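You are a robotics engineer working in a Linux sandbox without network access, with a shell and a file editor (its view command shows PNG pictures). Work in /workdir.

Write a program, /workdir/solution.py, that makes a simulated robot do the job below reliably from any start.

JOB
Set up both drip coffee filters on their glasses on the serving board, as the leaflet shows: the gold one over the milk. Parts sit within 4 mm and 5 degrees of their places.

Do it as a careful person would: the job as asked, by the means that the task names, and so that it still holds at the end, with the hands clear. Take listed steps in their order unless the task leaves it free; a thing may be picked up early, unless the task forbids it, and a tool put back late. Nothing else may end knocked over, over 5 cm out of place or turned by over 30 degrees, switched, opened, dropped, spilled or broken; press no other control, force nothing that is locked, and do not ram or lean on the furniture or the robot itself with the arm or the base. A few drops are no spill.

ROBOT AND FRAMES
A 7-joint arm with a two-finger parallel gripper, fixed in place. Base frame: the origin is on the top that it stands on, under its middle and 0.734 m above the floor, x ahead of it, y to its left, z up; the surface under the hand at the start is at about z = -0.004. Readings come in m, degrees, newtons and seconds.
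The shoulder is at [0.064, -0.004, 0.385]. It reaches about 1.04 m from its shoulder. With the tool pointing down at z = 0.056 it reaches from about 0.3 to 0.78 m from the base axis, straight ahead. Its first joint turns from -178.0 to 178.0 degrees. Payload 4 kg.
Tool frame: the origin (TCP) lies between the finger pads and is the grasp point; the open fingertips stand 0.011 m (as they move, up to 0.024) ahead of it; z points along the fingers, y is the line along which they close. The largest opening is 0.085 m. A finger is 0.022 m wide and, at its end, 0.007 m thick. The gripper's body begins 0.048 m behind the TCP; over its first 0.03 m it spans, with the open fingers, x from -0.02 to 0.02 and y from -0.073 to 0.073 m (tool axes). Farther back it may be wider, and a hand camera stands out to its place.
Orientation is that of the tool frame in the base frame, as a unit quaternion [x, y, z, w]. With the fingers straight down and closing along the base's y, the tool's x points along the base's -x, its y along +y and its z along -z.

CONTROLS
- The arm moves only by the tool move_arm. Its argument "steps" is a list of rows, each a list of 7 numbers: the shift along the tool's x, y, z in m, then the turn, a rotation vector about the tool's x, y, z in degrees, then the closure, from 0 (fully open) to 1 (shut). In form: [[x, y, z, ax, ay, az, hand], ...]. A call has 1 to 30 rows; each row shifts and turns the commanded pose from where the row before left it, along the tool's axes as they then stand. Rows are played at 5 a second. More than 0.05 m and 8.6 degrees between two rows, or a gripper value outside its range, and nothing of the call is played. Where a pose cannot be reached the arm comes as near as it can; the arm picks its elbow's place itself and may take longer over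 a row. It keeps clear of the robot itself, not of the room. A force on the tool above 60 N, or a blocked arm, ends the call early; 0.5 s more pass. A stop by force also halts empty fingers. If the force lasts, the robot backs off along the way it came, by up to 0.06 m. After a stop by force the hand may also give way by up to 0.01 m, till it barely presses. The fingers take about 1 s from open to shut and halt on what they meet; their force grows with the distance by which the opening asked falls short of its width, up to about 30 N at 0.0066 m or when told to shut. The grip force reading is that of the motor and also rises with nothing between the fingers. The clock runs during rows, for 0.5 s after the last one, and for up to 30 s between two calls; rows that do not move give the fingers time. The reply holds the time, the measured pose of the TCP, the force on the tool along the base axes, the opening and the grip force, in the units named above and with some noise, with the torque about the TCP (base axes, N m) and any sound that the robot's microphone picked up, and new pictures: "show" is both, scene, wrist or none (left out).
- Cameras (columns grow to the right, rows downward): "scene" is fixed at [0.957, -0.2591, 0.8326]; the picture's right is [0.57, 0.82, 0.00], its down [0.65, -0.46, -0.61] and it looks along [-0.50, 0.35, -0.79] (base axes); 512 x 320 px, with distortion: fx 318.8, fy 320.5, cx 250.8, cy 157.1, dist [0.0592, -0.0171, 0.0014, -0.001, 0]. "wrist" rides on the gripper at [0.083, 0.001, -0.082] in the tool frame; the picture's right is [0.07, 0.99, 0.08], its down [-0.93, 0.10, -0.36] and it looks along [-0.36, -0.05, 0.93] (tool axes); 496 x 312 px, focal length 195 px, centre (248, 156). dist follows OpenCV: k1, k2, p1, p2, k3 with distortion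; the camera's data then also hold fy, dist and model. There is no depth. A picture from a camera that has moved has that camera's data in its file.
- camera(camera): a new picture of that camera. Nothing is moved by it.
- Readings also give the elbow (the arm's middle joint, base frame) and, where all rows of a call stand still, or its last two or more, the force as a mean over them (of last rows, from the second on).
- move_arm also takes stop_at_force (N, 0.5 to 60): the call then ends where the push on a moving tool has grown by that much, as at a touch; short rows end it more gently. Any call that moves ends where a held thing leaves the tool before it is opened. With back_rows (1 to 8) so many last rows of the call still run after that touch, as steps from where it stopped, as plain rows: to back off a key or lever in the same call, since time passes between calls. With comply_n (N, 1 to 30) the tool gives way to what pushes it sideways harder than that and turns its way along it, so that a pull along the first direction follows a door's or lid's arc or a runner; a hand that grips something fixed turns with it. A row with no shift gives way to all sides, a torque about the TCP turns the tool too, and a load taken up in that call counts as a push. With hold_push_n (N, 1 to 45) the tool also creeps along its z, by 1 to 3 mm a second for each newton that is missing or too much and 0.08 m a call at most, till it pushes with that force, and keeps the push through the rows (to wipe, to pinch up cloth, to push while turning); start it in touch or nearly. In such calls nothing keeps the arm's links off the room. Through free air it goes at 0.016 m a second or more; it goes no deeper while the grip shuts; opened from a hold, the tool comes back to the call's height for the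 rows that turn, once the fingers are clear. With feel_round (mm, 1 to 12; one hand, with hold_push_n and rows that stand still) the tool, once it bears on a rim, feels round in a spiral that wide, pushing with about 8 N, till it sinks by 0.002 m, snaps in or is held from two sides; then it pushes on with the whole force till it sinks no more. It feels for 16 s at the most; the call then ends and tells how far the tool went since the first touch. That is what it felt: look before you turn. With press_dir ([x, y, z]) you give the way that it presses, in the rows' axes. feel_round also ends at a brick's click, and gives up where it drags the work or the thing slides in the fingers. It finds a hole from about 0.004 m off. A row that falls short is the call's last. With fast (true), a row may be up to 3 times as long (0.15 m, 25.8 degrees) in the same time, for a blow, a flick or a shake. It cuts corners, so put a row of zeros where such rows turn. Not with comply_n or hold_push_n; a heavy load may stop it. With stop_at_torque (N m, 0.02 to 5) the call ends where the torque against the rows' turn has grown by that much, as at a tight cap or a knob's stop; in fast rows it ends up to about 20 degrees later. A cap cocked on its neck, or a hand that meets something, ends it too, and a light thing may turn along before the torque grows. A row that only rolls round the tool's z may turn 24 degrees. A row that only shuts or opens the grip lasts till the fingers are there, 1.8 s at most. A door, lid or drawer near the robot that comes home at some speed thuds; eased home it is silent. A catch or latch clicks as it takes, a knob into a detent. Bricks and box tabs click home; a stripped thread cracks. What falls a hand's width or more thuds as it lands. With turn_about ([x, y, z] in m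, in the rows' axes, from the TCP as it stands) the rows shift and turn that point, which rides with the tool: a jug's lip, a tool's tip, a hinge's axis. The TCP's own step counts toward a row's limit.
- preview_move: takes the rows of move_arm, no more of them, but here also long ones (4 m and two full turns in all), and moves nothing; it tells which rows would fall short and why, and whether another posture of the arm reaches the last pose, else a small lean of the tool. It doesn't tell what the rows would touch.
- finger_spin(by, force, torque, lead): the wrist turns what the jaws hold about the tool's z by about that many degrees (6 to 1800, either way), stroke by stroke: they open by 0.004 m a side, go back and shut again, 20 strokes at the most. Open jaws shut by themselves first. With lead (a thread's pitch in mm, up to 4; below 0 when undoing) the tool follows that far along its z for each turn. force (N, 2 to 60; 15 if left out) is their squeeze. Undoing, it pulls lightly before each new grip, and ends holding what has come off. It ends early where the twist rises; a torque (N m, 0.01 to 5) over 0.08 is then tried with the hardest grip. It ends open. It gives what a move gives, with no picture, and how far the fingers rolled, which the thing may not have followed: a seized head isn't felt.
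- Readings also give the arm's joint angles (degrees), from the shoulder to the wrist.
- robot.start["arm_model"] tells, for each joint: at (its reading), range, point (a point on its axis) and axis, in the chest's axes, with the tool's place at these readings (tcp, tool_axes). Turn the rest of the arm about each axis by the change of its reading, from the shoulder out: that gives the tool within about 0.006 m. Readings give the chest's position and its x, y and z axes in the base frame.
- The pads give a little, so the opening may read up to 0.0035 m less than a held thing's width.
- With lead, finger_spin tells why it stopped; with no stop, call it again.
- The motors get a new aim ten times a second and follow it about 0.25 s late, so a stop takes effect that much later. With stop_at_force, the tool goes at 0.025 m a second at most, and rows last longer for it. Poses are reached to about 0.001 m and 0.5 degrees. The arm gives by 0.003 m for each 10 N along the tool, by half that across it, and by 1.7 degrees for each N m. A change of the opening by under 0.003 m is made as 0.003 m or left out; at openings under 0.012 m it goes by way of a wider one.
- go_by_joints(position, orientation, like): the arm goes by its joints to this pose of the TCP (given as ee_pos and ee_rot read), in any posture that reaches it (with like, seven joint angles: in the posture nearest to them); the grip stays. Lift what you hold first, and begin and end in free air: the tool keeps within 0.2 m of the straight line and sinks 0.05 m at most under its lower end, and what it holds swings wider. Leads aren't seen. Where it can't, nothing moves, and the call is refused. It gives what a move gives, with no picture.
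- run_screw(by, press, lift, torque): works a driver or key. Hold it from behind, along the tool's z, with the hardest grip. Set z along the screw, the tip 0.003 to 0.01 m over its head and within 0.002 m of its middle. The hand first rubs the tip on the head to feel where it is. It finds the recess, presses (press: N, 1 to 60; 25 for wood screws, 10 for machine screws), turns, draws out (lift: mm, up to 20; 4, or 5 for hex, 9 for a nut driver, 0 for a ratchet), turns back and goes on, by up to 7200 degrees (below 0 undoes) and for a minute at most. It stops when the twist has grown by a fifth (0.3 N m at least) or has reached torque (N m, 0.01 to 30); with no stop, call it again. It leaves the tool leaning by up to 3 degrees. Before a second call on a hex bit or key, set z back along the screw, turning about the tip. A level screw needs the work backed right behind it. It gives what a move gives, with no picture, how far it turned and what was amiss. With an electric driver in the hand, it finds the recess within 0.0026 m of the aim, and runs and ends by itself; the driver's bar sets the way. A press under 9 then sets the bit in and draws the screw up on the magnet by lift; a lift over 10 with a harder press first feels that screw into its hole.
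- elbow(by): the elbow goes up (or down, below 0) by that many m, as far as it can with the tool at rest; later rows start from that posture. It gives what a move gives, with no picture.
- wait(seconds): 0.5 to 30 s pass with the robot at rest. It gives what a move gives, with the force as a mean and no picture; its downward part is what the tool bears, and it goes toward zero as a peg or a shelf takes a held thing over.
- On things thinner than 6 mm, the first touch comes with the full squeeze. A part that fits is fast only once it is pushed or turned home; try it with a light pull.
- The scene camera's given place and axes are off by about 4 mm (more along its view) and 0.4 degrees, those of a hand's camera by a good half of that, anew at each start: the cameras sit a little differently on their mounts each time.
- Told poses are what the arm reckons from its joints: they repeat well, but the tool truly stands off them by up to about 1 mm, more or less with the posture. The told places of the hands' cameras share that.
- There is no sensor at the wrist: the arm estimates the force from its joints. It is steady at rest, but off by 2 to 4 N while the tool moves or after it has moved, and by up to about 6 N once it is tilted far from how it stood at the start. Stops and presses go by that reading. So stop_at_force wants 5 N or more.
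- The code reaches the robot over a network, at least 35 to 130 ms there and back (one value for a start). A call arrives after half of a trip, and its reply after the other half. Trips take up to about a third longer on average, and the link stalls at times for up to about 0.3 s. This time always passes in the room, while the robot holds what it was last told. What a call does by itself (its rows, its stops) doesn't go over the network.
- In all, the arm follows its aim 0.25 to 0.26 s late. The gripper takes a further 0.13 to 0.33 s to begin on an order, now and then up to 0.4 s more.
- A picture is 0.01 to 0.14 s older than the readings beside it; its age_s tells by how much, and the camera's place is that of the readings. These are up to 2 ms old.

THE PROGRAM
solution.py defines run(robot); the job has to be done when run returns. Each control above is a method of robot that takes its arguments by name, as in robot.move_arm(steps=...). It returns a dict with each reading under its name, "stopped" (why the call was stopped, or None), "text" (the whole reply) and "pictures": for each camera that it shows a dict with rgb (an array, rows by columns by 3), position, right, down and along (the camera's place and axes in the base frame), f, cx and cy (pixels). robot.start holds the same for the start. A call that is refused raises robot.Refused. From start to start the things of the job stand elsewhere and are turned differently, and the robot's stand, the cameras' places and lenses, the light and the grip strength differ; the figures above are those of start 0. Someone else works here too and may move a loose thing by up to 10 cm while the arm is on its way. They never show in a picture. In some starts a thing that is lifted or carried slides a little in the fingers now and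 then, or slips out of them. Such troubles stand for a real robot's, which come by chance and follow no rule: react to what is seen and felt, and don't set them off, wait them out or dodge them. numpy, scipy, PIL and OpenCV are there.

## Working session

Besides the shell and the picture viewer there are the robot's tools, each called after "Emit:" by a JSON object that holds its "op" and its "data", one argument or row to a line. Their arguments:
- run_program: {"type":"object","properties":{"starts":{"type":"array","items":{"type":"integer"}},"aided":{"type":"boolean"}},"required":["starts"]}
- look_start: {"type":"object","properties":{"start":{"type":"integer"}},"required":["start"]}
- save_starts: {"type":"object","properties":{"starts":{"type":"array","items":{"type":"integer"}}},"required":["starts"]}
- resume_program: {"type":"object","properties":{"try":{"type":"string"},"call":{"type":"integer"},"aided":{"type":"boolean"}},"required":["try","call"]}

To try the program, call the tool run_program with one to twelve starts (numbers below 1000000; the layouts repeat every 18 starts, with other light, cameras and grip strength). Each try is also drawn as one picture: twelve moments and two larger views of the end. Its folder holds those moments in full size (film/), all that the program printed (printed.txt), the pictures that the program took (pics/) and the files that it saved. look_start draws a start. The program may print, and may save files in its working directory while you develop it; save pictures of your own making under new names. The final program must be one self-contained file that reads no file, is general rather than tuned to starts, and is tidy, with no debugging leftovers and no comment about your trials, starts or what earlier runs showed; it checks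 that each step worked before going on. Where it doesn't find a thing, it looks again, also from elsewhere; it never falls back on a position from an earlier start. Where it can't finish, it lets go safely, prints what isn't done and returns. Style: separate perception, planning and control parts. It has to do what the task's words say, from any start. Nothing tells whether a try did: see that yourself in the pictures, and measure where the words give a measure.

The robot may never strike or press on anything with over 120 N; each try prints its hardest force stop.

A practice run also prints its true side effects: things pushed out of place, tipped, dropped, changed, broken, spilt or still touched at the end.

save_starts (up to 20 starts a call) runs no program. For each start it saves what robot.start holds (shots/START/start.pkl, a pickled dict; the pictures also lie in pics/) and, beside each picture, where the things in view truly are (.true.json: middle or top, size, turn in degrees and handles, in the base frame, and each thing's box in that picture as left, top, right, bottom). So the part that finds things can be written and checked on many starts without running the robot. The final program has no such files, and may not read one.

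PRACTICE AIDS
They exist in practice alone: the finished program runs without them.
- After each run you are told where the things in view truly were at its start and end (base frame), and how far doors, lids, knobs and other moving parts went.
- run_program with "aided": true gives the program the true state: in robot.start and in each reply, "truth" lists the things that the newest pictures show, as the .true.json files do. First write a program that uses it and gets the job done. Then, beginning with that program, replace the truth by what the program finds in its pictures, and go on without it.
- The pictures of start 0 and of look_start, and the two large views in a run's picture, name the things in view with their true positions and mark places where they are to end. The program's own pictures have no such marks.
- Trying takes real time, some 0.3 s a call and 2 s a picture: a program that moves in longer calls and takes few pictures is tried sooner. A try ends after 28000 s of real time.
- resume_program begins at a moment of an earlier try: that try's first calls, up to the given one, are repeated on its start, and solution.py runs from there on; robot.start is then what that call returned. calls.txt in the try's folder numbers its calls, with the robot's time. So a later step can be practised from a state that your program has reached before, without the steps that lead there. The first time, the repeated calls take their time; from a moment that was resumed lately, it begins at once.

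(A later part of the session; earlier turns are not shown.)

```bash
cd /workdir; ls runs; cut -c1-220 runs/*_start14/out.txt
```

```text
002_start6
003_start0
004_start0
005_start6
006_start14
006_start6
[14] cal [-0.53  0.33  0.75 -0.46  2.33 -0.46] 0.9814 0.979 seat z [np.float64(2.8808921163818413), np.float64(2.8168554589830355)]
[16] pre 0.007951126212317559 [0.2, 1.6, 1.0]
[17] touch -3.35 [1.3, 0.4, 2.9] stopped in row 14: the force on the tool changed by as much as was asked; the commanded pose now lies on the row's line, as far along as the tool got
[18]    up -2.25 [1.36, 0.11, 0.9]
[19]    up -2.35 [1.36, 0.1, 0.67]
[20]    up -1.35 [0.72, 0.42, -0.07]
[21]    up -0.25 [0.98, 1.28, 0.57]
[22] dz truth -2.12
[23] milk glass gap 0.032 roll -3 lean 0 [ 25.  54. -32.  87.  35.  49. -29.]
[23]    hover fit-true [-0.56 -0.41  0.1 ] tilt 0.0 0 sup 0.54 true in hand [ 0.33 -0.24 78.8 ] w 0.0777 0.1 F [0.1, 1.7, 0.3]
[26]    shut fit-true [-0.79 -0.34 -0.45] tilt 0.3 0 sup 0.56 true in hand [ 0.82  0.09 32.9 ] w 0.0588 44.0 F [2.3, 0.9, 0.3]
[27]    lift fit-true [-0.93 -0.92 -0.27] tilt 0.8 0 sup 0.58 true in hand [ 0.63 -0.32 33.5 ] w 0.0588 44.0 F [1.8, 1.8, -2.3]
[28]    above fit-true [ 0.42 -0.52  0.55] tilt 0.6 1 sup 0.58 true in hand [ 0.24 -0.61 33.9 ] w 0.0588 43.6 F [2.2, 1.6, 0.4]
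[31]    set fit-true [-0.74 -0.2  -0.01] tilt 0.2 0 sup 0.62 true in hand [ 0.93  0.47 33.4 ] w 0.0588 43.3 F [0.4, 2.4, 0.3]
[31]    free True tool-goal [0.24 0.09 0.14] part-goal [ 0.38 -0.18  0.09]
[34]    placed [-0.11 -0.74 -1.88] true [ 0.06  0.18 -1.9 ] 0
[35] plain glass gap 0.032 roll 4 lean 0 [ 24.  49. -34. 101.  38.  42. -29.]
[35]    hover fit-true [-0.83 -1.2   0.1 ] tilt 0.0 0 sup 0.59 true in hand [ 1.87  0.78 79.69] w 0.0773 0.1 F [1.6, 0.9, 1.4]
[38]    shut fit-true [-0.53 -1.3   0.1 ] tilt 0.3 0 sup 0.57 true in hand [ 1.37 -0.7  34.7 ] w 0.0584 43.9 F [1.0, 3.1, 1.2]
[39]    lift fit-true [-0.4  -0.63  0.06] tilt 0.3 0 sup 0.51 true in hand [ 0.69 -0.12 34.5 ] w 0.0584 44.3 F [2.0, 1.9, -1.0]
[40]    above fit-true [-0.4  -0.37  0.6 ] tilt 0.1 0 sup 0.72 true in hand [ 0.95  0.04 34.7 ] w 0.0584 43.8 F [0.2, 1.7, -1.1]
[43]    set fit-true [-1.08 -0.    0.21] tilt 0.1 0 sup 0.73 true in hand [ 1.06  0.48 34.2 ] w 0.0584 43.9 F [0.6, 1.6, 0.8]
[43]    free True tool-goal [ 0.33  0.45 -0.74] part-goal [ 0.04  0.7  -0.63]
[46]    placed [-0.53 -0.08 -1.81] true [ 0.16  0.66 -1.84] 0
[47] gold filter dish gap 0.028 roll 27 lean 22 [  2.  53. -24. 140.  39.   0.  -9.]
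[47]    hover fit-true [-0.54 -0.79  0.  ] tilt 0.0 0 sup 0.88 true in hand [  0.24 -35.55  65.64] w 0.0133 0.1 F [1.4, 2.1, 1.4]
[50]    shut fit-true [-0.95 -0.32 -0.7 ] tilt 2.2 3 sup 0.89 true in hand [ -0.72 -34.4   38.03] w 0.0038 40.2 F [1.9, 1.4, 1.7]
[51]    lift fit-true [-2.72 -1.15 -1.23] tilt 3.4 3 sup 0.89 true in hand [  0.36 -34.63  38.37] w 0.0038 40.6 F [1.2, 2.1, -0.1]
[52]    above fit-true [-3.21 -0.43 -2.83] tilt 0.9 2 sup 0.89 true in hand [ -0.1  -34.6   37.58] w 0.0038 40.5 F [1.0, 1.4, 0.1]
[52]    above2 fit-true [-2.75 -0.36 -2.42] tilt 1.4 2 sup 0.89 true in hand [ -0.1  -34.6   37.58] w 0.0038 40.5 F [1.0, 1.4, 0.1]
[55]    set fit-true [-4.21 -0.31 -4.03] tilt 0.6 1 sup 0.92 true in hand [ -0.07 -34.07  37.3 ] w 0.0038 40.8 F [0.8, 1.7, 1.5]
[55]    free True tool-goal [-0.06  0.87 -0.4 ] part-goal [-1.09  0.68 -1.93]
[58]    placed [3.51 0.76 0.08] true [3.17 0.92 0.09] 0
[59] silver filter dish gap 0.044 roll 0 lean 22 [ 22.  69. -22.  62.  49.  62. -29.]
[59]    hover fit-true [-0.6  -0.53  0.01] tilt 0.0 0 sup 0.86 true in hand [ 0.54 35.17 65.97] w 0.0123 0.0 F [0.8, 0.5, 1.7]
[62]    shut fit-true [-0.47 -1.73 -0.94] tilt 2.4 2 sup 0.85 true in hand [ 0.17 34.06 38.74] w 0.0038 41.0 F [1.1, -0.4, 1.8]
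[63]    lift fit-true [-0.83 -1.78 -0.37] tilt 3.1 2 sup 0.85 true in hand [ 0.38 34.39 38.54] w 0.0038 40.8 F [1.5, 1.6, -0.3]
[64]    above fit-true [-0.57 -3.21 -1.07] tilt 1.0 1 sup 0.84 true in hand [ 0.69 33.79 38.2 ] w 0.0038 41.2 F [1.8, 0.8, 0.9]
[64]    above2 fit-true [-0.66 -3.35 -1.43] tilt 0.7 1 sup 0.81 true in hand [ 0.69 33.79 38.2 ] w 0.0038 41.2 F [1.8, 0.8, 0.9]
[67]    set fit-true [-0.47 -3.   -1.42] tilt 0.5 1 sup 0.85 true in hand [ 0.33 34.39 38.03] w 0.0038 41.0 F [2.2, 0.2, 1.5]
[67]    free True tool-goal [ 0.32  0.04 -0.51] part-goal [ 0.19 -0.31 -0.34]
[70]    placed [-0.03  1.96  0.06] true [0.69 2.75 0.08] 0
[71] gold filter chamber gap 0.033 roll 4 lean 0 [ 32.  48. -35. 114.  50.  34. -42.]
[71]    hover fit-true [ 0.14 -0.6   0.04] tilt 0.0 0 sup 0.84 true in hand [ 0.97 -0.48 67.7 ] w 0.0724 0.1 F [1.1, 1.1, 1.0]
[74]    shut fit-true [-0.54 -1.74 -0.78] tilt 0.9 0 sup 0.88 true in hand [ 1.15 -0.21 22.3 ] w 0.0539 43.6 F [1.2, 2.5, 2.6]
[75]    lift fit-true [-1.08 -1.72 -1.09] tilt 1.0 0 sup 0.91 true in hand [ 0.88  0.21 22.4 ] w 0.0539 43.9 F [3.1, 2.7, -1.0]
[76]    above fit-true [-0.56 -0.22  1.62] tilt 0.6 1 sup 0.78 true in hand [ 1.43  0.37 23.02] w 0.0539 44.1 F [0.9, 2.5, 0.3]
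[79]    set fit-true [0.62 1.47 2.43] tilt 1.4 0 sup 0.89 true in hand [ 0.75  0.5  22.9 ] w 0.0539 44.0 F [1.2, 1.5, 0.8]
[79]    free True tool-goal [-0.62 -0.4   0.15] part-goal [0.92 0.76 1.07]
[82]    placed [-1.43 -1.22 -1.33] true [-0.35 -0.84 -1.37] 0
[83] silver filter chamber gap 0.046 roll -4 lean 0 [ 19.  65. -35.  67.  38.  59. -27.]
[83]    hover fit-true [-1.22 -0.79  0.03] tilt 0.0 0 sup 0.83 true in hand [ 2.62  0.53 66.7 ] w 0.0724 0.2 F [1.5, 1.2, -0.1]
[86]    shut fit-true [-0.41 -0.58  0.31] tilt 1.2 0 sup 0.86 true in hand [ 0.06  0.05 22.2 ] w 0.0539 43.6 F [0.4, 0.8, 2.5]
[87]    lift fit-true [-0.73 -0.58  0.52] tilt 1.1 0 sup 0.91 true in hand [ 0.5   0.08 22.5 ] w 0.0539 43.8 F [0.3, 2.7, -1.7]
[88]    above fit-true [-0.64 -0.23  0.65] tilt 0.8 1 sup 0.79 true in hand [ 0.65  0.21 22.31] w 0.0539 43.5 F [1.7, 0.2, 1.7]
[91]    set fit-true [-0.23  0.67  1.74] tilt 1.8 2 sup 0.89 true in hand [ 0.77  0.45 22.33] w 0.0539 43.7 F [1.6, 2.9, 3.2]
[91]    free True tool-goal [-0.26  0.73  0.29] part-goal [0.66 2.31 1.39]
[94]    placed [-1.99 -1.79 -1.29] true [-0.28 -1.21 -1.36] 0
[95] gold filter press gap 0.016 roll 1 lean 0 [  3.  60. -31.  83.  38.  48. -27.]
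[95]    hover fit-true [-0.57 -0.43 -0.03] tilt 0.0 0 sup 0.8 true in hand [ 1.42 -0.83 57.99] w 0.0273 0.1 F [1.0, 2.2, 1.3]
[98]    shut fit-true [-2.2  -0.72 -3.19] tilt 5.2 0 sup 0.84 true in hand [ 0.02 -0.07 22.  ] w 0.0112 44.9 F [1.9, 1.7, 2.3]
[99]    lift fit-true [-1.91 -1.22 -3.53] tilt 5.4 0 sup 0.9 true in hand [-0.2  -0.46 22.3 ] w 0.0112 44.9 F [0.4, 2.9, 0.3]
[100]    above fit-true [-0.47 -0.1   0.6 ] tilt 6.3 6 sup 0.81 true in hand [ 0.21  0.18 22.49] w 0.0112 44.7 F [2.2, 1.9, 1.2]
[103]    set fit-true [-2.09 -0.71 -1.43] tilt 3.6 1 sup 0.07 true in hand [ 0.35 -0.3  22.41] w 0.0112 44.4 F [2.3, 0.7, 2.0]
[103]    free False tool-goal [-0.48 -1.21  1.47] part-goal [-1.2  -1.67 -0.4 ]
[106]    placed [-0.78 -0.64  0.98] true [ 0.08 -0.62  1.  ] 0
[107] silver filter press gap 0.016 roll 32 lean 0 [ 27.  42. -14. 138.  86.   9. -54.]
[107]    hover fit-true [-0.19 -0.39 -0.04] tilt 0.0 0 sup 0.81 true in hand [ 1.39  1.26 58.9 ] w 0.0273 0.0 F [0.2, 2.1, 1.8]
[110]    shut fit-true [ 0.42 -0.77 -0.42] tilt 1.2 0 sup 0.78 true in hand [-0.05 -0.39 22.1 ] w 0.0112 45.1 F [1.9, 0.9, 1.0]
[111]    lift fit-true [-0.5  -1.7   0.06] tilt 0.4 0 sup 0.69 true in hand [ 0.79  0.15 22.61] w 0.0112 44.4 F [1.6, 1.2, -0.2]
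[112]    above fit-true [-1.3  -0.96 -0.65] tilt 3.4 0 sup 0.8 true in hand [ 0.76  0.56 22.8 ] w 0.0112 44.4 F [0.3, 1.2, -0.4]
[115]    set fit-true [-0.01  0.81 -0.05] tilt 3.3 3 sup 0.18 true in hand [ 0.24 -0.27 22.11] w 0.0112 45.2 F [1.8, 1.1, 0.7]
[115]    free False tool-goal [0.22 0.39 0.69] part-goal [1.18 3.04 1.93]
[118]    placed [0.84 1.29 0.96] true [1.71 1.58 0.96] 0
[119] gold filter lid gap 0.098 roll 3 lean 0 [ 18.  75. -32.  43.  34.  68. -10.]
[119]    hover fit-true [-1.2  -0.14 -0.03] tilt 0.0 0 sup 0.91 true in hand [ 1.9   0.05 57.  ] w 0.0308 0.0 F [-0.3, 0.4, 0.3]
[122]    shut fit-true [-0.09 -0.31 -0.37] tilt 2.2 0 sup 0.94 true in hand [ 0.38  0.13 27.6 ] w 0.0143 44.5 F [0.4, 2.1, 0.7]
[123]    lift fit-true [-0.86 -0.64 -1.12] tilt 1.4 0 sup 0.92 true in hand [ 0.75 -0.12 27.5 ] w 0.0143 44.6 F [0.7, 0.5, -0.9]
[124]    above fit-true [-0.9  -0.44 -0.72] tilt 0.8 1 sup 0.83 true in hand [ 0.77 -0.17 27.62] w 0.0143 44.7 F [1.4, 0.5, 1.7]
[127]    set fit-true [-0.95 -1.25 -0.84] tilt 1.5 2 sup 0.88 true in hand [ 1.01 -0.64 27.54] w 0.0143 44.8 F [-0.5, 1.1, 2.1]
[127]    free False tool-goal [0.06 0.35 0.41] part-goal [0.43 0.35 0.39]
[130]    placed [0.49 0.7  1.19] true [1.08 1.38 1.22] 0
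[131] silver filter lid gap 0.05 roll -3 lean 0 [ 56.  46. -24. 126.  59.  20. -60.]
[131]    hover fit-true [ 0.3  -1.1   0.01] tilt 0.0 0 sup 0.95 true in hand [ 1.05 -0.13 57.6 ] w 0.0311 0.0 F [0.2, 1.8, 1.2]
[134]    shut fit-true [ 0.2  -0.87  0.53] tilt 0.5 0 sup 0.98 true in hand [ 1.   -0.37 27.4 ] w 0.0143 44.9 F [1.2, 1.8, 2.2]
[135]    lift fit-true [ 0.43 -0.88  0.58] tilt 1.2 0 sup 0.96 true in hand [ 1.02 -0.6  27.  ] w 0.0143 44.8 F [0.9, 1.2, -0.4]
[136]    above fit-true [-0.68 -0.83 -0.64] tilt 2.4 1 sup 0.9 true in hand [ 1.42  0.03 26.58] w 0.0143 45.4 F [0.8, 0.6, 1.2]
[139]    set fit-true [-0.87 -0.29  1.03] tilt 2.9 1 sup 0.92 true in hand [ 1.1   0.43 27.03] w 0.0143 44.7 F [-0.8, 2.0, 1.9]
[139]    free False tool-goal [-0.06  0.12  0.96] part-goal [0.23 0.87 2.23]
[142]    placed [-0.05  0.5   1.19] true [0.71 0.58 1.18] 0
[143] cpu 6
```

```bash
cd /workdir; ls; ls dev dev/src runs; wc -l dev/*.py dev/src/*.py; cat dev/src/a_geometry.py
```

```text
dev
my
pics
runs
shots
solution.py
start0
dev:
aided1.py
common.py
exlib.py
geo.pkl
geo.py
geo2.py
ov.py
rec.py
src
t1.py
t2.py
t3.py
viz.py

dev/src:
a_geometry.py
b_vision.py
d_planning.py
e_control.py

runs:
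002_start6
003_start0
004_start0
005_start6
006_start14
006_start6
  143 dev/aided1.py
   21 dev/common.py
   60 dev/exlib.py
   60 dev/geo.py
   19 dev/geo2.py
   37 dev/ov.py
   25 dev/rec.py
   14 dev/t1.py
   28 dev/t2.py
   12 dev/t3.py
   24 dev/viz.py
  177 dev/src/a_geometry.py
  190 dev/src/b_vision.py
  187 dev/src/d_planning.py
   89 dev/src/e_control.py
 1086 total
"""Sets up two drip coffee filters (phin) on their glasses on the serving board.

Every part is round about one axis, so it is found and measured by laying its circles over the
edges in the hand camera's pictures. The parts are stacked in the leaflet's order: glasses, dishes,
chambers, presses, lids. Lengths are in metres and angles in radians unless a name says otherwise.
"""
from dataclasses import dataclass, field, replace

import cv2
import numpy as np
from scipy import ndimage
from scipy.sparse import coo_matrix, csgraph
from scipy.spatial.transform import Rotation

# ======================================================================================
# Geometry and shapes
# ======================================================================================

MM = 0.001
DEG = np.pi / 180
UP = np.array([0.0, 0.0, 1.0])
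norm = np.linalg.norm


def unit(v):
    return v / np.maximum(norm(v, axis=-1, keepdims=True), 1e-12)


def heading(angle):
    return np.array([np.cos(angle), np.sin(angle), 0.0])


def bearing(v):
    return np.arctan2(v[1], v[0])


def wrap(angle):
    return (angle + np.pi) % (2 * np.pi) - np.pi


def at_height(point, z):
    return np.array([point[0], point[1], z])


def angle_between(a, b):
    return np.arctan2(norm(np.cross(a, b)), a @ b)


def turn(rotvec):
    return cv2.Rodrigues(np.asarray(rotvec, float))[0]


def swing(a, b):
    """The smallest rotation that takes direction a to direction b."""
    return turn(unit(np.cross(a, b) + [1e-9, 0, 0]) * angle_between(a, b))


@dataclass(frozen=True, eq=False)
class Frame:
    """A pose: its origin p and the matrix R whose columns are its axes."""
    p: np.ndarray
    R: np.ndarray = field(default_factory=lambda: np.eye(3))

    def __matmul__(self, other):
        return Frame(self.p + self.R @ other.p, self.R @ other.R)

    def __call__(self, points):
        return np.asarray(points) @ self.R.T + self.p

    def inverse(self):
        return Frame(-self.R.T @ self.p, self.R.T)

    def shifted(self, by):
        return Frame(self.p + by, self.R)

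    def turned(self, rotation, about):
        return Frame(about + rotation @ (self.p - about), rotation @ self.R)

    @property
    def axis(self):
        return self.R[:, 2]


@dataclass(frozen=True, eq=False)
class Shape:
    """A round thing at its nominal size, in mm, with heights counted from its foot.

    circles: (radius, height, from, to), an edge that shows when the direction to the camera lies
             between these angles (degrees from the axis, positive outward). The first is the clearest.
    sides:   (radius, height, radius, height), walls whose outline shows.
    hull:    (radius, height) corners of the outer profile.
    paint:   (radius, height) of a circle on which its colour can be read.
    """
    name: str
    circles: tuple
    sides: tuple
    hull: tuple
    paint: tuple


ALWAYS, ABOVE, OUTER_TOP, OUTER_FOOT = (-180, 180), (-85, 85), (-85, 175), (5, 265)
BELOW = (95, 265)
SEAT = Shape("seat", ((27.5, 8, *ABOVE), (33.3, 8, *ABOVE)), (), ((34, 0), (33.3, 8)), (15, 0))
GLASS = Shape("glass",
              ((30.2, 81.8, *ALWAYS), (27.3, 81.8, *ALWAYS), (22.3, 10, *ALWAYS), (25.3, 4, *ALWAYS)),
              ((25.3, 4, 30.2, 81.8),), ((24, 0), (25.3, 4), (30.3, 81.8)), (12, 25.3))
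DISH = Shape("dish",
             ((41.8, 17, *OUTER_TOP), (40, 17, *ABOVE), (30.3, 13, -60, 60), (28.5, 13, -60, 60),
              (39, 5.5, 20, 265), (23.5, 0, *BELOW)),
             (), ((23.5, 0), (39, 5.5), (41.8, 17)), (15, 8.5))
CHAMBER = Shape("chamber", ((25.3, 55.7, *ABOVE), (28, 54.8, *OUTER_TOP), (25.5, 0.5, *OUTER_FOOT)),
                ((26, 2, 26.5, 48),), ((25.5, 0), (28, 55.8)), (26.6, 55.8))
PRESS = Shape("press", ((22, 3, *OUTER_TOP), (22, 0, *OUTER_FOOT), (5.4, 28.6, *OUTER_TOP)),
              ((5.5, 14, 5.5, 28),), ((22, 0), (22, 3), (5.5, 28.7)), (15, 3))
LID = Shape("lid", ((29.4, 8, *OUTER_TOP), (29.4, 6.3, *OUTER_FOOT), (7.3, 27.5, -85, 0), (7.5, 16, 5, 80),
                    (22, 0, 60, 265)),
            ((7.6, 16, 7.6, 27),), ((22, 0), (29.4, 6.3), (29.4, 8), (7.6, 27.8)), (20, 11.5))
MILK = Shape("milk", ((23.2, 25.3, *ABOVE),), (), GLASS.hull, GLASS.paint)


@dataclass(eq=False)
class Part:
    """A shape at a pose (origin in the middle of its foot) and a size."""
    shape: Shape
    pose: Frame
    scale: float = 1.0

    def moved(self, pose):
        return replace(self, pose=pose)

    def size(self, nominal_mm):
        return np.asarray(nominal_mm) * MM * self.scale

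    def point(self, height_mm):
        return self.pose.p + self.size(height_mm) * self.pose.axis

    def ring(self, radius_mm, height_mm, count=16):
        angles = np.linspace(0, 2 * np.pi, count, endpoint=False)
        return self.pose(self.size(np.c_[radius_mm * np.cos(angles), radius_mm * np.sin(angles),
                                         np.full(count, height_mm)]))

    @property
    def hull(self):
        return np.vstack([self.ring(*corner) for corner in self.shape.hull])

    @property
    def radius(self):
        return self.size(max(radius for radius, _ in self.shape.hull))

    @property
    def middle(self):
        return self.point(self.shape.hull[-1][1] / 2)

    @property
    def tilt(self):
        return angle_between(self.pose.axis, UP)


FULL_OPENING = 0.085


def fingertip(opening):
    """How far the fingertips stand ahead of the TCP; they swing on links as the jaws open."""
    return -0.0331 + np.sqrt(0.05715 ** 2 - (opening / 2 - 0.0062) ** 2)


def hand_blocks(opening):
    """The fingers and the gripper's body as convex blocks of eight corners each, in the tool frame."""
    tip, half = fingertip(opening), opening / 2
    finger = [(tip, 0.011, half, half + 0.007), (tip - 0.037, 0.011, half, half + 0.014),
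              (tip - 0.040, 0.0135, half, half + 0.020), (tip - 0.058, 0.0195, half - 0.004, half + 0.034),
              (-0.070, 0.0195, 0.012, 0.066)]
    body = [(-0.050, 0.020, 0.0, 0.020), (-0.075, 0.037, 0.0, 0.042)]
    return np.array([[[front * x, side * y, z] for z, x, *ys in pair for front in (-1, 1) for y in ys]
                     for side in (-1, 1) for cuts in (finger, body) for pair in zip(cuts, cuts[1:])])
```

```bash
cd /workdir/dev; cat src/b_vision.py
```

```text
# ======================================================================================
# Perception
# ======================================================================================

def tool_pose(reply):
    return Frame(np.array(reply["ee_pos"], float), Rotation.from_quat(reply["ee_rot"]).as_matrix())


def sample(image, u, v):
    """Bilinear values of an image at pixel places given as 2-D arrays; zero outside it."""
    return cv2.remap(image, np.asarray(u, np.float32), np.asarray(v, np.float32), cv2.INTER_LINEAR)


class Mount:
    """How the hand camera truly sits, relative to where the robot says it does."""

    def __init__(self):
        self.error = np.zeros(6)

    @property
    def frame(self):
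        return Frame(self.error[:3], turn(self.error[3:]))


class View:
    """One picture of the hand camera, with its edges."""

    def __init__(self, reply, mount):
        picture = reply["pictures"]["wrist"]
        axes = Rotation.from_matrix(np.column_stack([picture[k] for k in ("right", "down", "along")]))
        self.told = Frame(np.array(picture["position"], float), axes.as_matrix())
        self.mount, self.tool = mount, tool_pose(reply)
        self.f, self.cx, self.cy = picture["f"], picture["cx"] - 0.5, picture["cy"] - 0.5
        self.rgb = np.asarray(picture["rgb"], np.float32)
        self.free = self._free_of_hand(reply["gripper_width"])
        self.tone = cv2.GaussianBlur(np.sqrt(self.rgb + 4), (0, 0), 0.6)
        gx, gy = (cv2.Scharr(self.tone, -1, *order, scale=1 / 32) for order in ((1, 0), (0, 1)))
        xx, yy, xy = (gx * gx).sum(2), (gy * gy).sum(2), (gx * gy).sum(2)
        self.grain = float(np.sqrt(np.percentile((xx + yy)[self.free > 0], 35)))
        weight = self.free / (xx + yy + (2.5 * self.grain) ** 2)
        self.edges = np.dstack([(xx - yy) * weight, 2 * xy * weight, self.free])
        self.soft_edges = cv2.GaussianBlur(self.edges, (0, 0), 1.2)

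    @property
    def camera(self):
        return self.told @ self.mount.frame

    def _free_of_hand(self, opening):
        free = np.ones(self.rgb.shape[:2], np.uint8)
        for block in hand_blocks(opening):
            corners = np.stack(self.project(self.tool(block)), -1).clip(-5000, 5000)
            cv2.fillConvexPoly(free, cv2.convexHull(corners.astype(np.int32)), 0)
        return cv2.erode(free, np.ones((7, 7)), borderValue=0).astype(np.float32)

    def pixels(self, local):
        depth = np.maximum(local[..., 2], 1e-3)
        return self.cx + self.f * local[..., 0] / depth, self.cy + self.f * local[..., 1] / depth

    def project(self, points):
        return self.pixels(self.camera.inverse()(points))

    def colours(self, points):
        """The colours at a 2-D array of points, and whether each is in plain view."""
        u, v = self.project(points)
        return sample(self.rgb, u, v), sample(self.free, u, v) > 0.99


def outline(shape, scale, feet, axes, view, density=1.0):
    """Points on the edges of a shape at many poses, as one view would see them.

    Gives arrays over (pose, point): the points in the camera's frame, the edges' normals in the
    picture, and whether the shape turns that point to the camera.
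    """
    camera = view.camera
    feet = camera.inverse()(feet).astype(np.float32)
    axes = (np.broadcast_to(axes, feet.shape) @ camera.R).astype(np.float32)
    eye_height = -(feet * axes).sum(1, keepdims=True)
    toward = -feet - eye_height * axes
    eye_reach = norm(toward, axis=1, keepdims=True) + 1e-9
    basis = np.stack([toward / eye_reach, np.cross(axes, toward / eye_reach), axes], 1)
    size, pieces = float(MM * scale), []
    for radius, height, low, high in shape.circles:
        angle = np.linspace(0, 2 * np.pi, int(density * (14 + radius)), endpoint=False, dtype=np.float32)
        sight = np.degrees(np.arctan2(eye_reach * np.cos(angle) - radius * size, eye_height - height * size))
        points = np.stack([radius * np.cos(angle), radius * np.sin(angle), height + 0 * angle], -1) * size
        along = np.stack([-np.sin(angle), np.cos(angle), 0 * angle], -1)
        pieces.append((points @ basis, along @ basis, (sight - low) % 360 <= high - low))
    for r0, h0, r1, h1 in shape.sides:
        share = np.linspace(0.05, 0.95, int(density * (3 + (h1 - h0) / 6)) + 1, dtype=np.float32)
        radius, height = (r0 + share * (r1 - r0)) * size, (h0 + share * (h1 - h0)) * size
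        slope = (r1 - r0) / (h1 - h0)
        cos = np.clip((r0 * size + slope * (eye_height - h0 * size)) / eye_reach, -1, 1) + 0 * share
        for sin in (np.sqrt(1 - cos ** 2), -np.sqrt(1 - cos ** 2)):
            points = np.stack([radius * cos, radius * sin, height + 0 * cos], -1)
            along = np.stack([slope * cos, slope * sin, 1 + 0 * cos], -1)
            pieces.append((points @ basis, along @ basis, abs(cos) < 0.9))
    points, along, facing = (np.concatenate(arrays, 1) for arrays in zip(*pieces))
    points = points + feet[:, None]
    nx = along[..., 1] * points[..., 2] - points[..., 1] * along[..., 2]
    ny = points[..., 0] * along[..., 2] - along[..., 0] * points[..., 2]
    length = np.sqrt(nx * nx + ny * ny) + 1e-12
    return points, (nx / length, ny / length), facing & (points[..., 2] > 0.02)


def edge_scores(shape, scale, feet, axes, views, coarse=False):
    """For each pose, how well the pictures' edges follow the shape's: about 0 for not at all, 1 at best."""
    agree, seen = np.zeros(len(feet)), np.zeros(len(feet))
    density = 0.4 if coarse else 1.0
    axes = np.broadcast_to(axes, feet.shape)
    for view in views:
        u, v = view.project(feet)
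        near = np.flatnonzero((abs(u - view.cx) < 1.2 * view.cx) & (abs(v - view.cy) < 1.2 * view.cy))
        for first in range(0, len(near), 2000):
            batch = near[first:first + 2000]
            points, (nx, ny), facing = outline(shape, scale, feet[batch], axes[batch], view, density)
            edges = sample(view.soft_edges if coarse else view.edges, *view.pixels(points))
            agree[batch] += ((edges[..., 0] * (nx * nx - ny * ny) + edges[..., 1] * 2 * nx * ny) * facing).sum(1)
            seen[batch] += (edges[..., 2] * facing).sum(1)
    return agree / np.maximum(seen, density * 30 * np.sqrt(len(views)))


def support(part, views):
    return edge_scores(part.shape, part.scale, part.pose.p[None], part.pose.axis, views)[0]


def edge_offsets(part, view, reach):
    """Looks across the part's outline for the nearest clear edge, about `reach` pixels to either side.

    Gives the outline's points, the pixels by which each moves across its edge for a metre's shift,
    the offsets found and their weights.
    """
    points, (nx, ny), facing = outline(part.shape, part.scale, part.pose.p[None], part.pose.axis, view, 1.5)
    u, v = view.pixels(points)
    keep = facing & (sample(view.free, u, v) > 0.99)
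    if not keep.any():
        return np.zeros((0, 3)), np.zeros((0, 3)), np.zeros(0), np.zeros(0)
    points, nx, ny, u, v = points[keep], nx[keep], ny[keep], u[keep], v[keep]
    steps = 0.5 * np.arange(-int(4 * reach) - 3, int(4 * reach) + 4)
    us, vs = u[:, None] + nx[:, None] * steps, v[:, None] + ny[:, None] * steps
    tone = sum(sample(view.tone, us - k * ny[:, None], vs + k * nx[:, None]) for k in (-1.2, 0, 1.2)) / 3
    slope = norm(tone[:, 2:] - tone[:, :-2], axis=2)
    left, mid, right = slope[:, :-2], slope[:, 1:-1], slope[:, 2:]
    clarity = mid ** 2 / (mid ** 2 + (2.5 * view.grain) ** 2)
    clarity *= (mid >= left) & (mid > right) & (sample(view.free, us, vs)[:, 2:-2] > 0.5)
    best = np.arange(len(mid)), (clarity * mid ** 0.25 * np.exp(-0.5 * (steps[2:-2] / reach) ** 2)).argmax(1)
    between = 0.25 * (right - left)[best] / np.maximum((2 * mid - left - right)[best], 1e-6)
    x, y, depth = points.T
    gain = np.stack([nx, ny, -(nx * x + ny * y) / depth], 1) * (view.f / depth)[:, None]
    camera = view.camera
    return camera(points), gain @ camera.R.T, steps[2:-2][best[1]] + between.clip(-0.25, 0.25), clarity[best]


LOOSE = (0.02, 0.02, 0.02, 0.3, 0.3, 0.3)
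LEVEL = (0.02, 0.02, 0.02, 1e-4, 1e-4, 1e-4)
NARROWING = (3, 3, 2, 2, 1.5, 1.5, 1, 1, 0.8, 0.8)


def fit(parts, views, slack=LOOSE, slack_axes=np.eye(3), reaches=NARROWING, calibrate=False):
    """Moves the parts until their outlines lie on the pictures' edges, and returns them.

    slack tells how far each may be expected to shift along and turn about slack_axes. With
    calibrate, their common size and the camera's mount are adjusted as well.
    """
    mount, count = views[0].mount, 6 * len(parts)
    axes = np.kron(np.eye(2 * len(parts)), slack_axes)
    prior = np.diag(np.r_[np.zeros(count), 0.05 ** -2, [0.002 ** -2] * 3, [0.003 ** -2] * 3])
    prior[:count, :count] = axes / np.broadcast_to(slack, (len(parts), 6)).ravel() ** 2 @ axes.T
    change = np.r_[np.zeros(count + 1), mount.error]
    active = count + 7 * calibrate
    for reach in reaches:
        normal, pull = prior.copy(), -prior @ change
        for index, part in enumerate(parts):
            columns = np.r_[6 * index:6 * index + 6, count:count + 7]
            for view in views:
                points, gain, offset, weight = edge_offsets(part, view, reach)
                arm, camera = points - part.pose.p, view.camera
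                rows = np.column_stack([gain, np.cross(arm, gain), (arm * gain).sum(1), -gain @ camera.R,
                                        -np.cross(points - camera.p, gain) @ camera.R])
                weighted = rows.T * weight / (1 + (offset / (0.6 * reach)) ** 2)
                normal[np.ix_(columns, columns)] += weighted @ rows
                pull[columns] += weighted @ offset
        step = np.zeros(count + 7)
        step[:active] = np.linalg.solve(normal[:active, :active], pull[:active])
        change += step
        mount.error = mount.error + step[-6:]
        parts = [Part(part.shape, Frame(part.pose.p + move[:3], turn(move[3:]) @ part.pose.R),
                      part.scale * (1 + step[count])) for part, move in zip(parts, step[:count].reshape(-1, 6))]
    return parts
```

```bash
cd /workdir/dev; cat src/d_planning.py src/e_control.py
```

```text
# ======================================================================================
# Planning
# ======================================================================================

def pointing(yaw, direction=-UP):
    """Tool axes with the fingers along direction and the camera's side toward yaw."""
    return swing(-UP, direction) @ turn(yaw * UP) @ np.diag([1.0, -1.0, -1.0])


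def yaw_of(pose):
    return bearing(swing(pose.axis, -UP) @ pose.R[:, 0])


class Kinematics:
    """What the arm can reach, and how its joints go along a path."""

    MAX_ROLL = 135 * DEG

    def __init__(self, start):
        model = start["arm_model"]
        chest = Frame(np.array(start["chest position"]), np.array(start["chest axes"]).T)
        self.at, self.limits, self.tool = np.radians(model["at"]), np.radians(model["range"]), tool_pose(start)
        self.points, self.axes = chest(model["point"]), unit(np.array(model["axis"]) @ chest.R.T)
        self.shoulder = at_height(self.points[0], self.points[1][2])
        self.upper, self.fore = norm(self.points[3] - self.points[1]), norm(self.points[5] - self.points[3])
        self.hand = norm(self.tool.p - self.points[5])
        self.far, self.near = (np.sqrt(self.upper ** 2 + self.fore ** 2 + 2 * self.upper * self.fore * np.cos(bend))
                               for bend in self.limits[3] + [18 * DEG, -3 * DEG])

    def wrist(self, pose):
        return pose.p - self.hand * pose.axis - self.shoulder

    def roll(self, pose):
        """The hand's turn away from the middle of the last joint's range."""
        return wrap(yaw_of(pose) - bearing(self.wrist(pose)))

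    def shortfall(self, pose):
        """The level shift that would bring the pose within reach."""
        wrist = self.wrist(pose)
        out = norm(wrist[:2])
        least, most = (np.sqrt(max(limit ** 2 - wrist[2] ** 2, 0.2 ** 2)) for limit in (self.near, self.far))
        return heading(bearing(wrist)) * (np.clip(out, least, most) - out)

    def within_reach(self, pose):
        return pose.shifted(self.shortfall(pose))

    def reaches(self, pose):
        return norm(self.shortfall(pose)) < 1e-6 and abs(self.roll(pose)) < self.MAX_ROLL

    def between(self, start, goal, step, angle, eased=False):
        """Poses from start to goal, at most step and angle apart, that turn the hand the way it can."""
        spin = wrap(bearing(self.wrist(goal)) - bearing(self.wrist(start))) + self.roll(goal) - self.roll(start)
        lean = Rotation.from_matrix((turn(spin * UP) @ start.R).T @ goal.R).as_rotvec()
        length = max(norm(goal.p - start.p) / step, (abs(spin) + norm(lean)) / angle)
        shares = np.linspace(0, 1, int(length * (1.5 if eased else 1)) + 2)[1:]
        if eased:
            shares = shares ** 2 * (3 - 2 * shares)
        poses = [Frame(start.p + t * (goal.p - start.p), turn(t * spin * UP) @ start.R @ turn(t * lean))
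                 for t in shares]
        ends = self.shortfall(start), self.shortfall(goal)
        return [self.within_reach(pose).shifted((t - 1) * ends[0] - t * ends[1]) for pose, t in zip(poses, shares)]

    def forward(self, joints):
        moved, points, axes = Frame(np.zeros(3)), [], []
        for point, axis, change in zip(self.points, self.axes, joints - self.at):
            points.append(moved(point))
            axes.append(moved.R @ axis)
            moved = moved.turned(turn(axes[-1] * change), points[-1])
        return moved @ self.tool, np.array(points), np.array(axes)

    def track(self, joints, poses):
        """The joints after the least motion through the poses, or None if one runs out or the elbow sinks."""
        for start, goal in zip(poses, poses[1:]):
            for pose in self.between(start, goal, 0.03, 8 * DEG):
                for _ in range(3):
                    tool, points, axes = self.forward(joints)
                    jacobian = np.vstack([np.cross(axes, tool.p - points).T, 0.3 * axes.T])
                    error = np.r_[pose.p - tool.p, 0.3 * cv2.Rodrigues(pose.R @ tool.R.T)[0].ravel()]
                    joints = joints + jacobian.T @ np.linalg.solve(jacobian @ jacobian.T + 1e-5 * np.eye(6), error)
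                room = np.minimum(joints - self.limits[:, 0], self.limits[:, 1] - joints)
                if np.delete(room, 3).min() < 5 * DEG or points[3][2] < self.shoulder[2] - 0.02:
                    return None
        return joints

    def plain_posture(self, pose):
        """Rough joint angles for the pose with the elbow straight up."""
        wrist = self.wrist(pose)
        cosine = (wrist @ wrist - self.upper ** 2 - self.fore ** 2) / (2 * self.upper * self.fore)
        bend = np.arccos(np.clip(cosine, -1, 1))
        pitch = angle_between(wrist, UP) - np.arctan2(self.fore * np.sin(bend), self.upper + self.fore * np.cos(bend))
        return np.array([bearing(wrist), pitch, 0, bend, 0, np.pi - pitch - bend, self.roll(pose)])


@dataclass(frozen=True, eq=False)
class Solid:
    """A box about a frame's origin, widened in x and y by `radius`: a block or a cylinder."""
    frame: Frame
    half: tuple
    radius: float = 0.0

    def distance(self, points):
        over = abs(self.frame.inverse()(points)) - self.half
        across = norm(over[:, :2].clip(0), axis=1) + over[:, :2].max(1).clip(None, 0) - self.radius
        return np.hypot(across.clip(0), over[:, 2].clip(0)) + np.maximum(across, over[:, 2]).clip(None, 0)


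ROBOT_STAND = [Solid(Frame(np.array([0.02, 0.04, 0.085])), (0.11, 0.17, 0.015)),
               Solid(Frame(np.array([0.0, 0.0, 0.035])), (0, 0, 0.035), 0.12),
               Solid(Frame(np.array([0.06, 0.0, 0.27])), (0, 0, 0.17), 0.06),
               Solid(Frame(np.array([-0.02, 0.14, 0.6])), (0, 0, 0.5), 0.04)]


def solids_of(parts):
    return [Solid(Frame(part.point(height / 2), part.pose.R), (0, 0, part.size(height / 2)), part.size(radius))
            for part in parts for radius, height in part.shape.hull if height > 0]


def clearance(points, solids):
    return min((solid.distance(points).min() for solid in solids), default=np.inf)


def hand_points(opening, lens):
    """Points on the hand's surface, camera and wrist included, in the tool frame."""
    boxes = [(lens - [0.04, 0.018, 0.035], lens + [0.023, 0.018, 0.008]),
             ([0.03, -0.048, -0.175], [0.085, 0.048, -0.135]), ([-0.068, -0.02, -0.135], [-0.04, 0.02, -0.08])]
    blocks = np.array([*hand_blocks(opening)] + [np.stack(np.meshgrid(*zip(*box)), -1).reshape(8, 3) for box in boxes])
    halfway = (blocks[:, :, None] + blocks[:, None]).reshape(-1, 3) / 2
    wrist = [0.047 * heading(angle) + z * UP for angle in np.arange(12) * 30 * DEG for z in (-0.1, -0.18, -0.27, -0.36)]
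    return np.unique(np.vstack([halfway, wrist]).round(4), axis=0)


def route(kinematics, start, goal, body, solids, margin=0.02):
    """Waypoints that take `body` (points in the tool frame) from start to goal, as low as is safe."""
    def gap(a, b):
        return clearance(np.vstack([pose(body) for pose in kinematics.between(a, b, 0.015, 8 * DEG)]), solids)

    if gap(start, goal) >= min(margin, *(clearance(pose(body), solids) - MM for pose in (start, goal))):
        return [goal]
    for top in max(start.p[2], goal.p[2]) + np.arange(0, 0.3, 0.015):
        over = [kinematics.within_reach(Frame(at_height(pose.p, top), pose.R)) for pose in (start, goal)]
        if gap(*over) >= margin:
            return over + [goal]
    return None


@dataclass(frozen=True)
class Grip:
    """Where a shape is held, in nominal mm: the height and width there, how far the fingertips go past
    that spot, how much wider the jaws stand to come and to go, and how far the hand may lean (degrees)."""
    height: float
    width: float
    depth: float
    coming: float
    going: float
    lean: float


GRIPS = {GLASS: Grip(81, 60, 25, 18, 14, 35), CHAMBER: Grip(55, 55.5, 25, 18, 14, 35),
         PRESS: Grip(21, 11, 9, 16, 5, 22), LID: Grip(22.5, 15, 5.5, 16, 12, 35),
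         DISH: Grip(17, 3, 7, 10, 4, 0)}
DISH_WALL_RADIUS = 41
DISH_ENTRY_LEAN = 22 * DEG


def grasps(part):
    """All ways to take a part, each as (tool pose, how far the hand leans off the part's axis)."""
    grip, axis = GRIPS[part.shape], part.pose.axis
    ahead = part.size(grip.depth) - fingertip(part.size(grip.width))
    for angle in np.arange(0, 360, 10) * DEG:
        across = swing(UP, axis) @ heading(angle)
        if part.shape is DISH:
            spot = part.point(grip.height) + part.size(DISH_WALL_RADIUS) * across
            fingers = -np.cos(DISH_ENTRY_LEAN) * axis - np.sin(DISH_ENTRY_LEAN) * across
            for side in (np.cross(axis, across), np.cross(across, axis)):
                yield Frame(spot + ahead * fingers, np.column_stack([side, np.cross(fingers, side), fingers])), 0.0
        else:
            for lean in np.arange(-35, 36, 5) * DEG:
                fingers = turn(across * lean) @ -axis
                axes = np.column_stack([np.cross(across, fingers), across, fingers])
                yield Frame(part.point(grip.height) + ahead * fingers, axes), abs(lean)


def carried_to(tool, held, foot):
    """The tool pose, turned as little as possible, that stands the held pose upright at foot."""
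    return tool.turned(swing(held.axis, UP), held.p).shifted(foot - held.p)


# ======================================================================================
# Control
# ======================================================================================

class Trouble(Exception):
    """A step didn't work."""


class Dropped(Trouble):
    """The held part left the fingers."""


class Blocked(Trouble):
    """The hand met something or couldn't get there."""


class Arm:
    """Moves the tool through poses in the base frame, works the jaws and takes pictures."""

    def __init__(self, robot):
        self.robot, self.reply = robot, robot.start
        self.kinematics, self.mount = Kinematics(robot.start), Mount()
        first = View(robot.start, self.mount)
        self.lens = first.tool.inverse() @ first.told
        self.opening = FULL_OPENING

    @property
    def pose(self):
        return tool_pose(self.reply)

    @property
    def joints(self):
        return np.radians(self.reply["joint angles"])

    @property
    def width(self):
        return self.reply["gripper_width"]

    def _play(self, motions, look=False, **options):
        closure = float(np.clip(1 - self.opening / FULL_OPENING, 0, 1))
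        rows = [[*map(float, motion), closure] for motion in motions]
        for first in range(0, len(rows), 30):
            show = "wrist" if look and first + 30 >= len(rows) else "none"
            self.reply = self.robot.move_arm(steps=rows[first:first + 30], show=show, **options)
            stopped = self.reply["stopped"]
            if stopped and "left the tool" in stopped:
                raise Dropped("it slipped out of the fingers")
            if stopped or "out of reach" in self.reply["text"]:
                raise Blocked(stopped or "out of reach")
        return View(self.reply, self.mount) if look else None

    def move(self, waypoints, speed=0.22, look=False, **options):
        """Goes through the waypoints; with look, returns the view from the last."""
        poses, motions = [self.pose, *waypoints], []
        for start, goal in zip(poses, poses[1:]):
            leg = []
            for pose in self.kinematics.between(start, goal, speed / 5, 8 * DEG, eased=not options):
                shift, spin = pose.p - start.p, Rotation.from_matrix(start.R.T @ pose.R).as_rotvec()
                count = int(max(norm(shift) / 0.049, norm(spin) / (8.5 * DEG))) + 1
                leg += [np.r_[shift @ start.R @ turn(spin * k / count), spin / DEG] / count for k in range(count)]
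                start = pose
            if motions and len(motions) + len(leg) > 28:
                self._play(motions, **options)
                motions = []
            motions += leg
        return self._play(motions + [np.zeros(6)] * 2, look, **options)

    def feel(self, goal, speed, force):
        """Goes toward goal until it touches something; tells whether it got there untouched."""
        try:
            self.move([goal], speed, stop_at_force=force)
        except Blocked:
            return False
        return True

    def jaws(self, opening, look=False):
        self.opening = opening
        return self._play([np.zeros(6)] * 2, look)

    def look(self):
        return self._play([np.zeros(6)], look=True)

    def straighten(self):
        """Brings the elbow up and unwinds the wrist without moving the tool's place."""
        like = np.degrees(self.kinematics.plain_posture(self.pose))
        self.reply = self.robot.go_by_joints(position=self.reply["ee_pos"], orientation=self.reply["ee_rot"],
                                             like=[float(angle) for angle in like])
```

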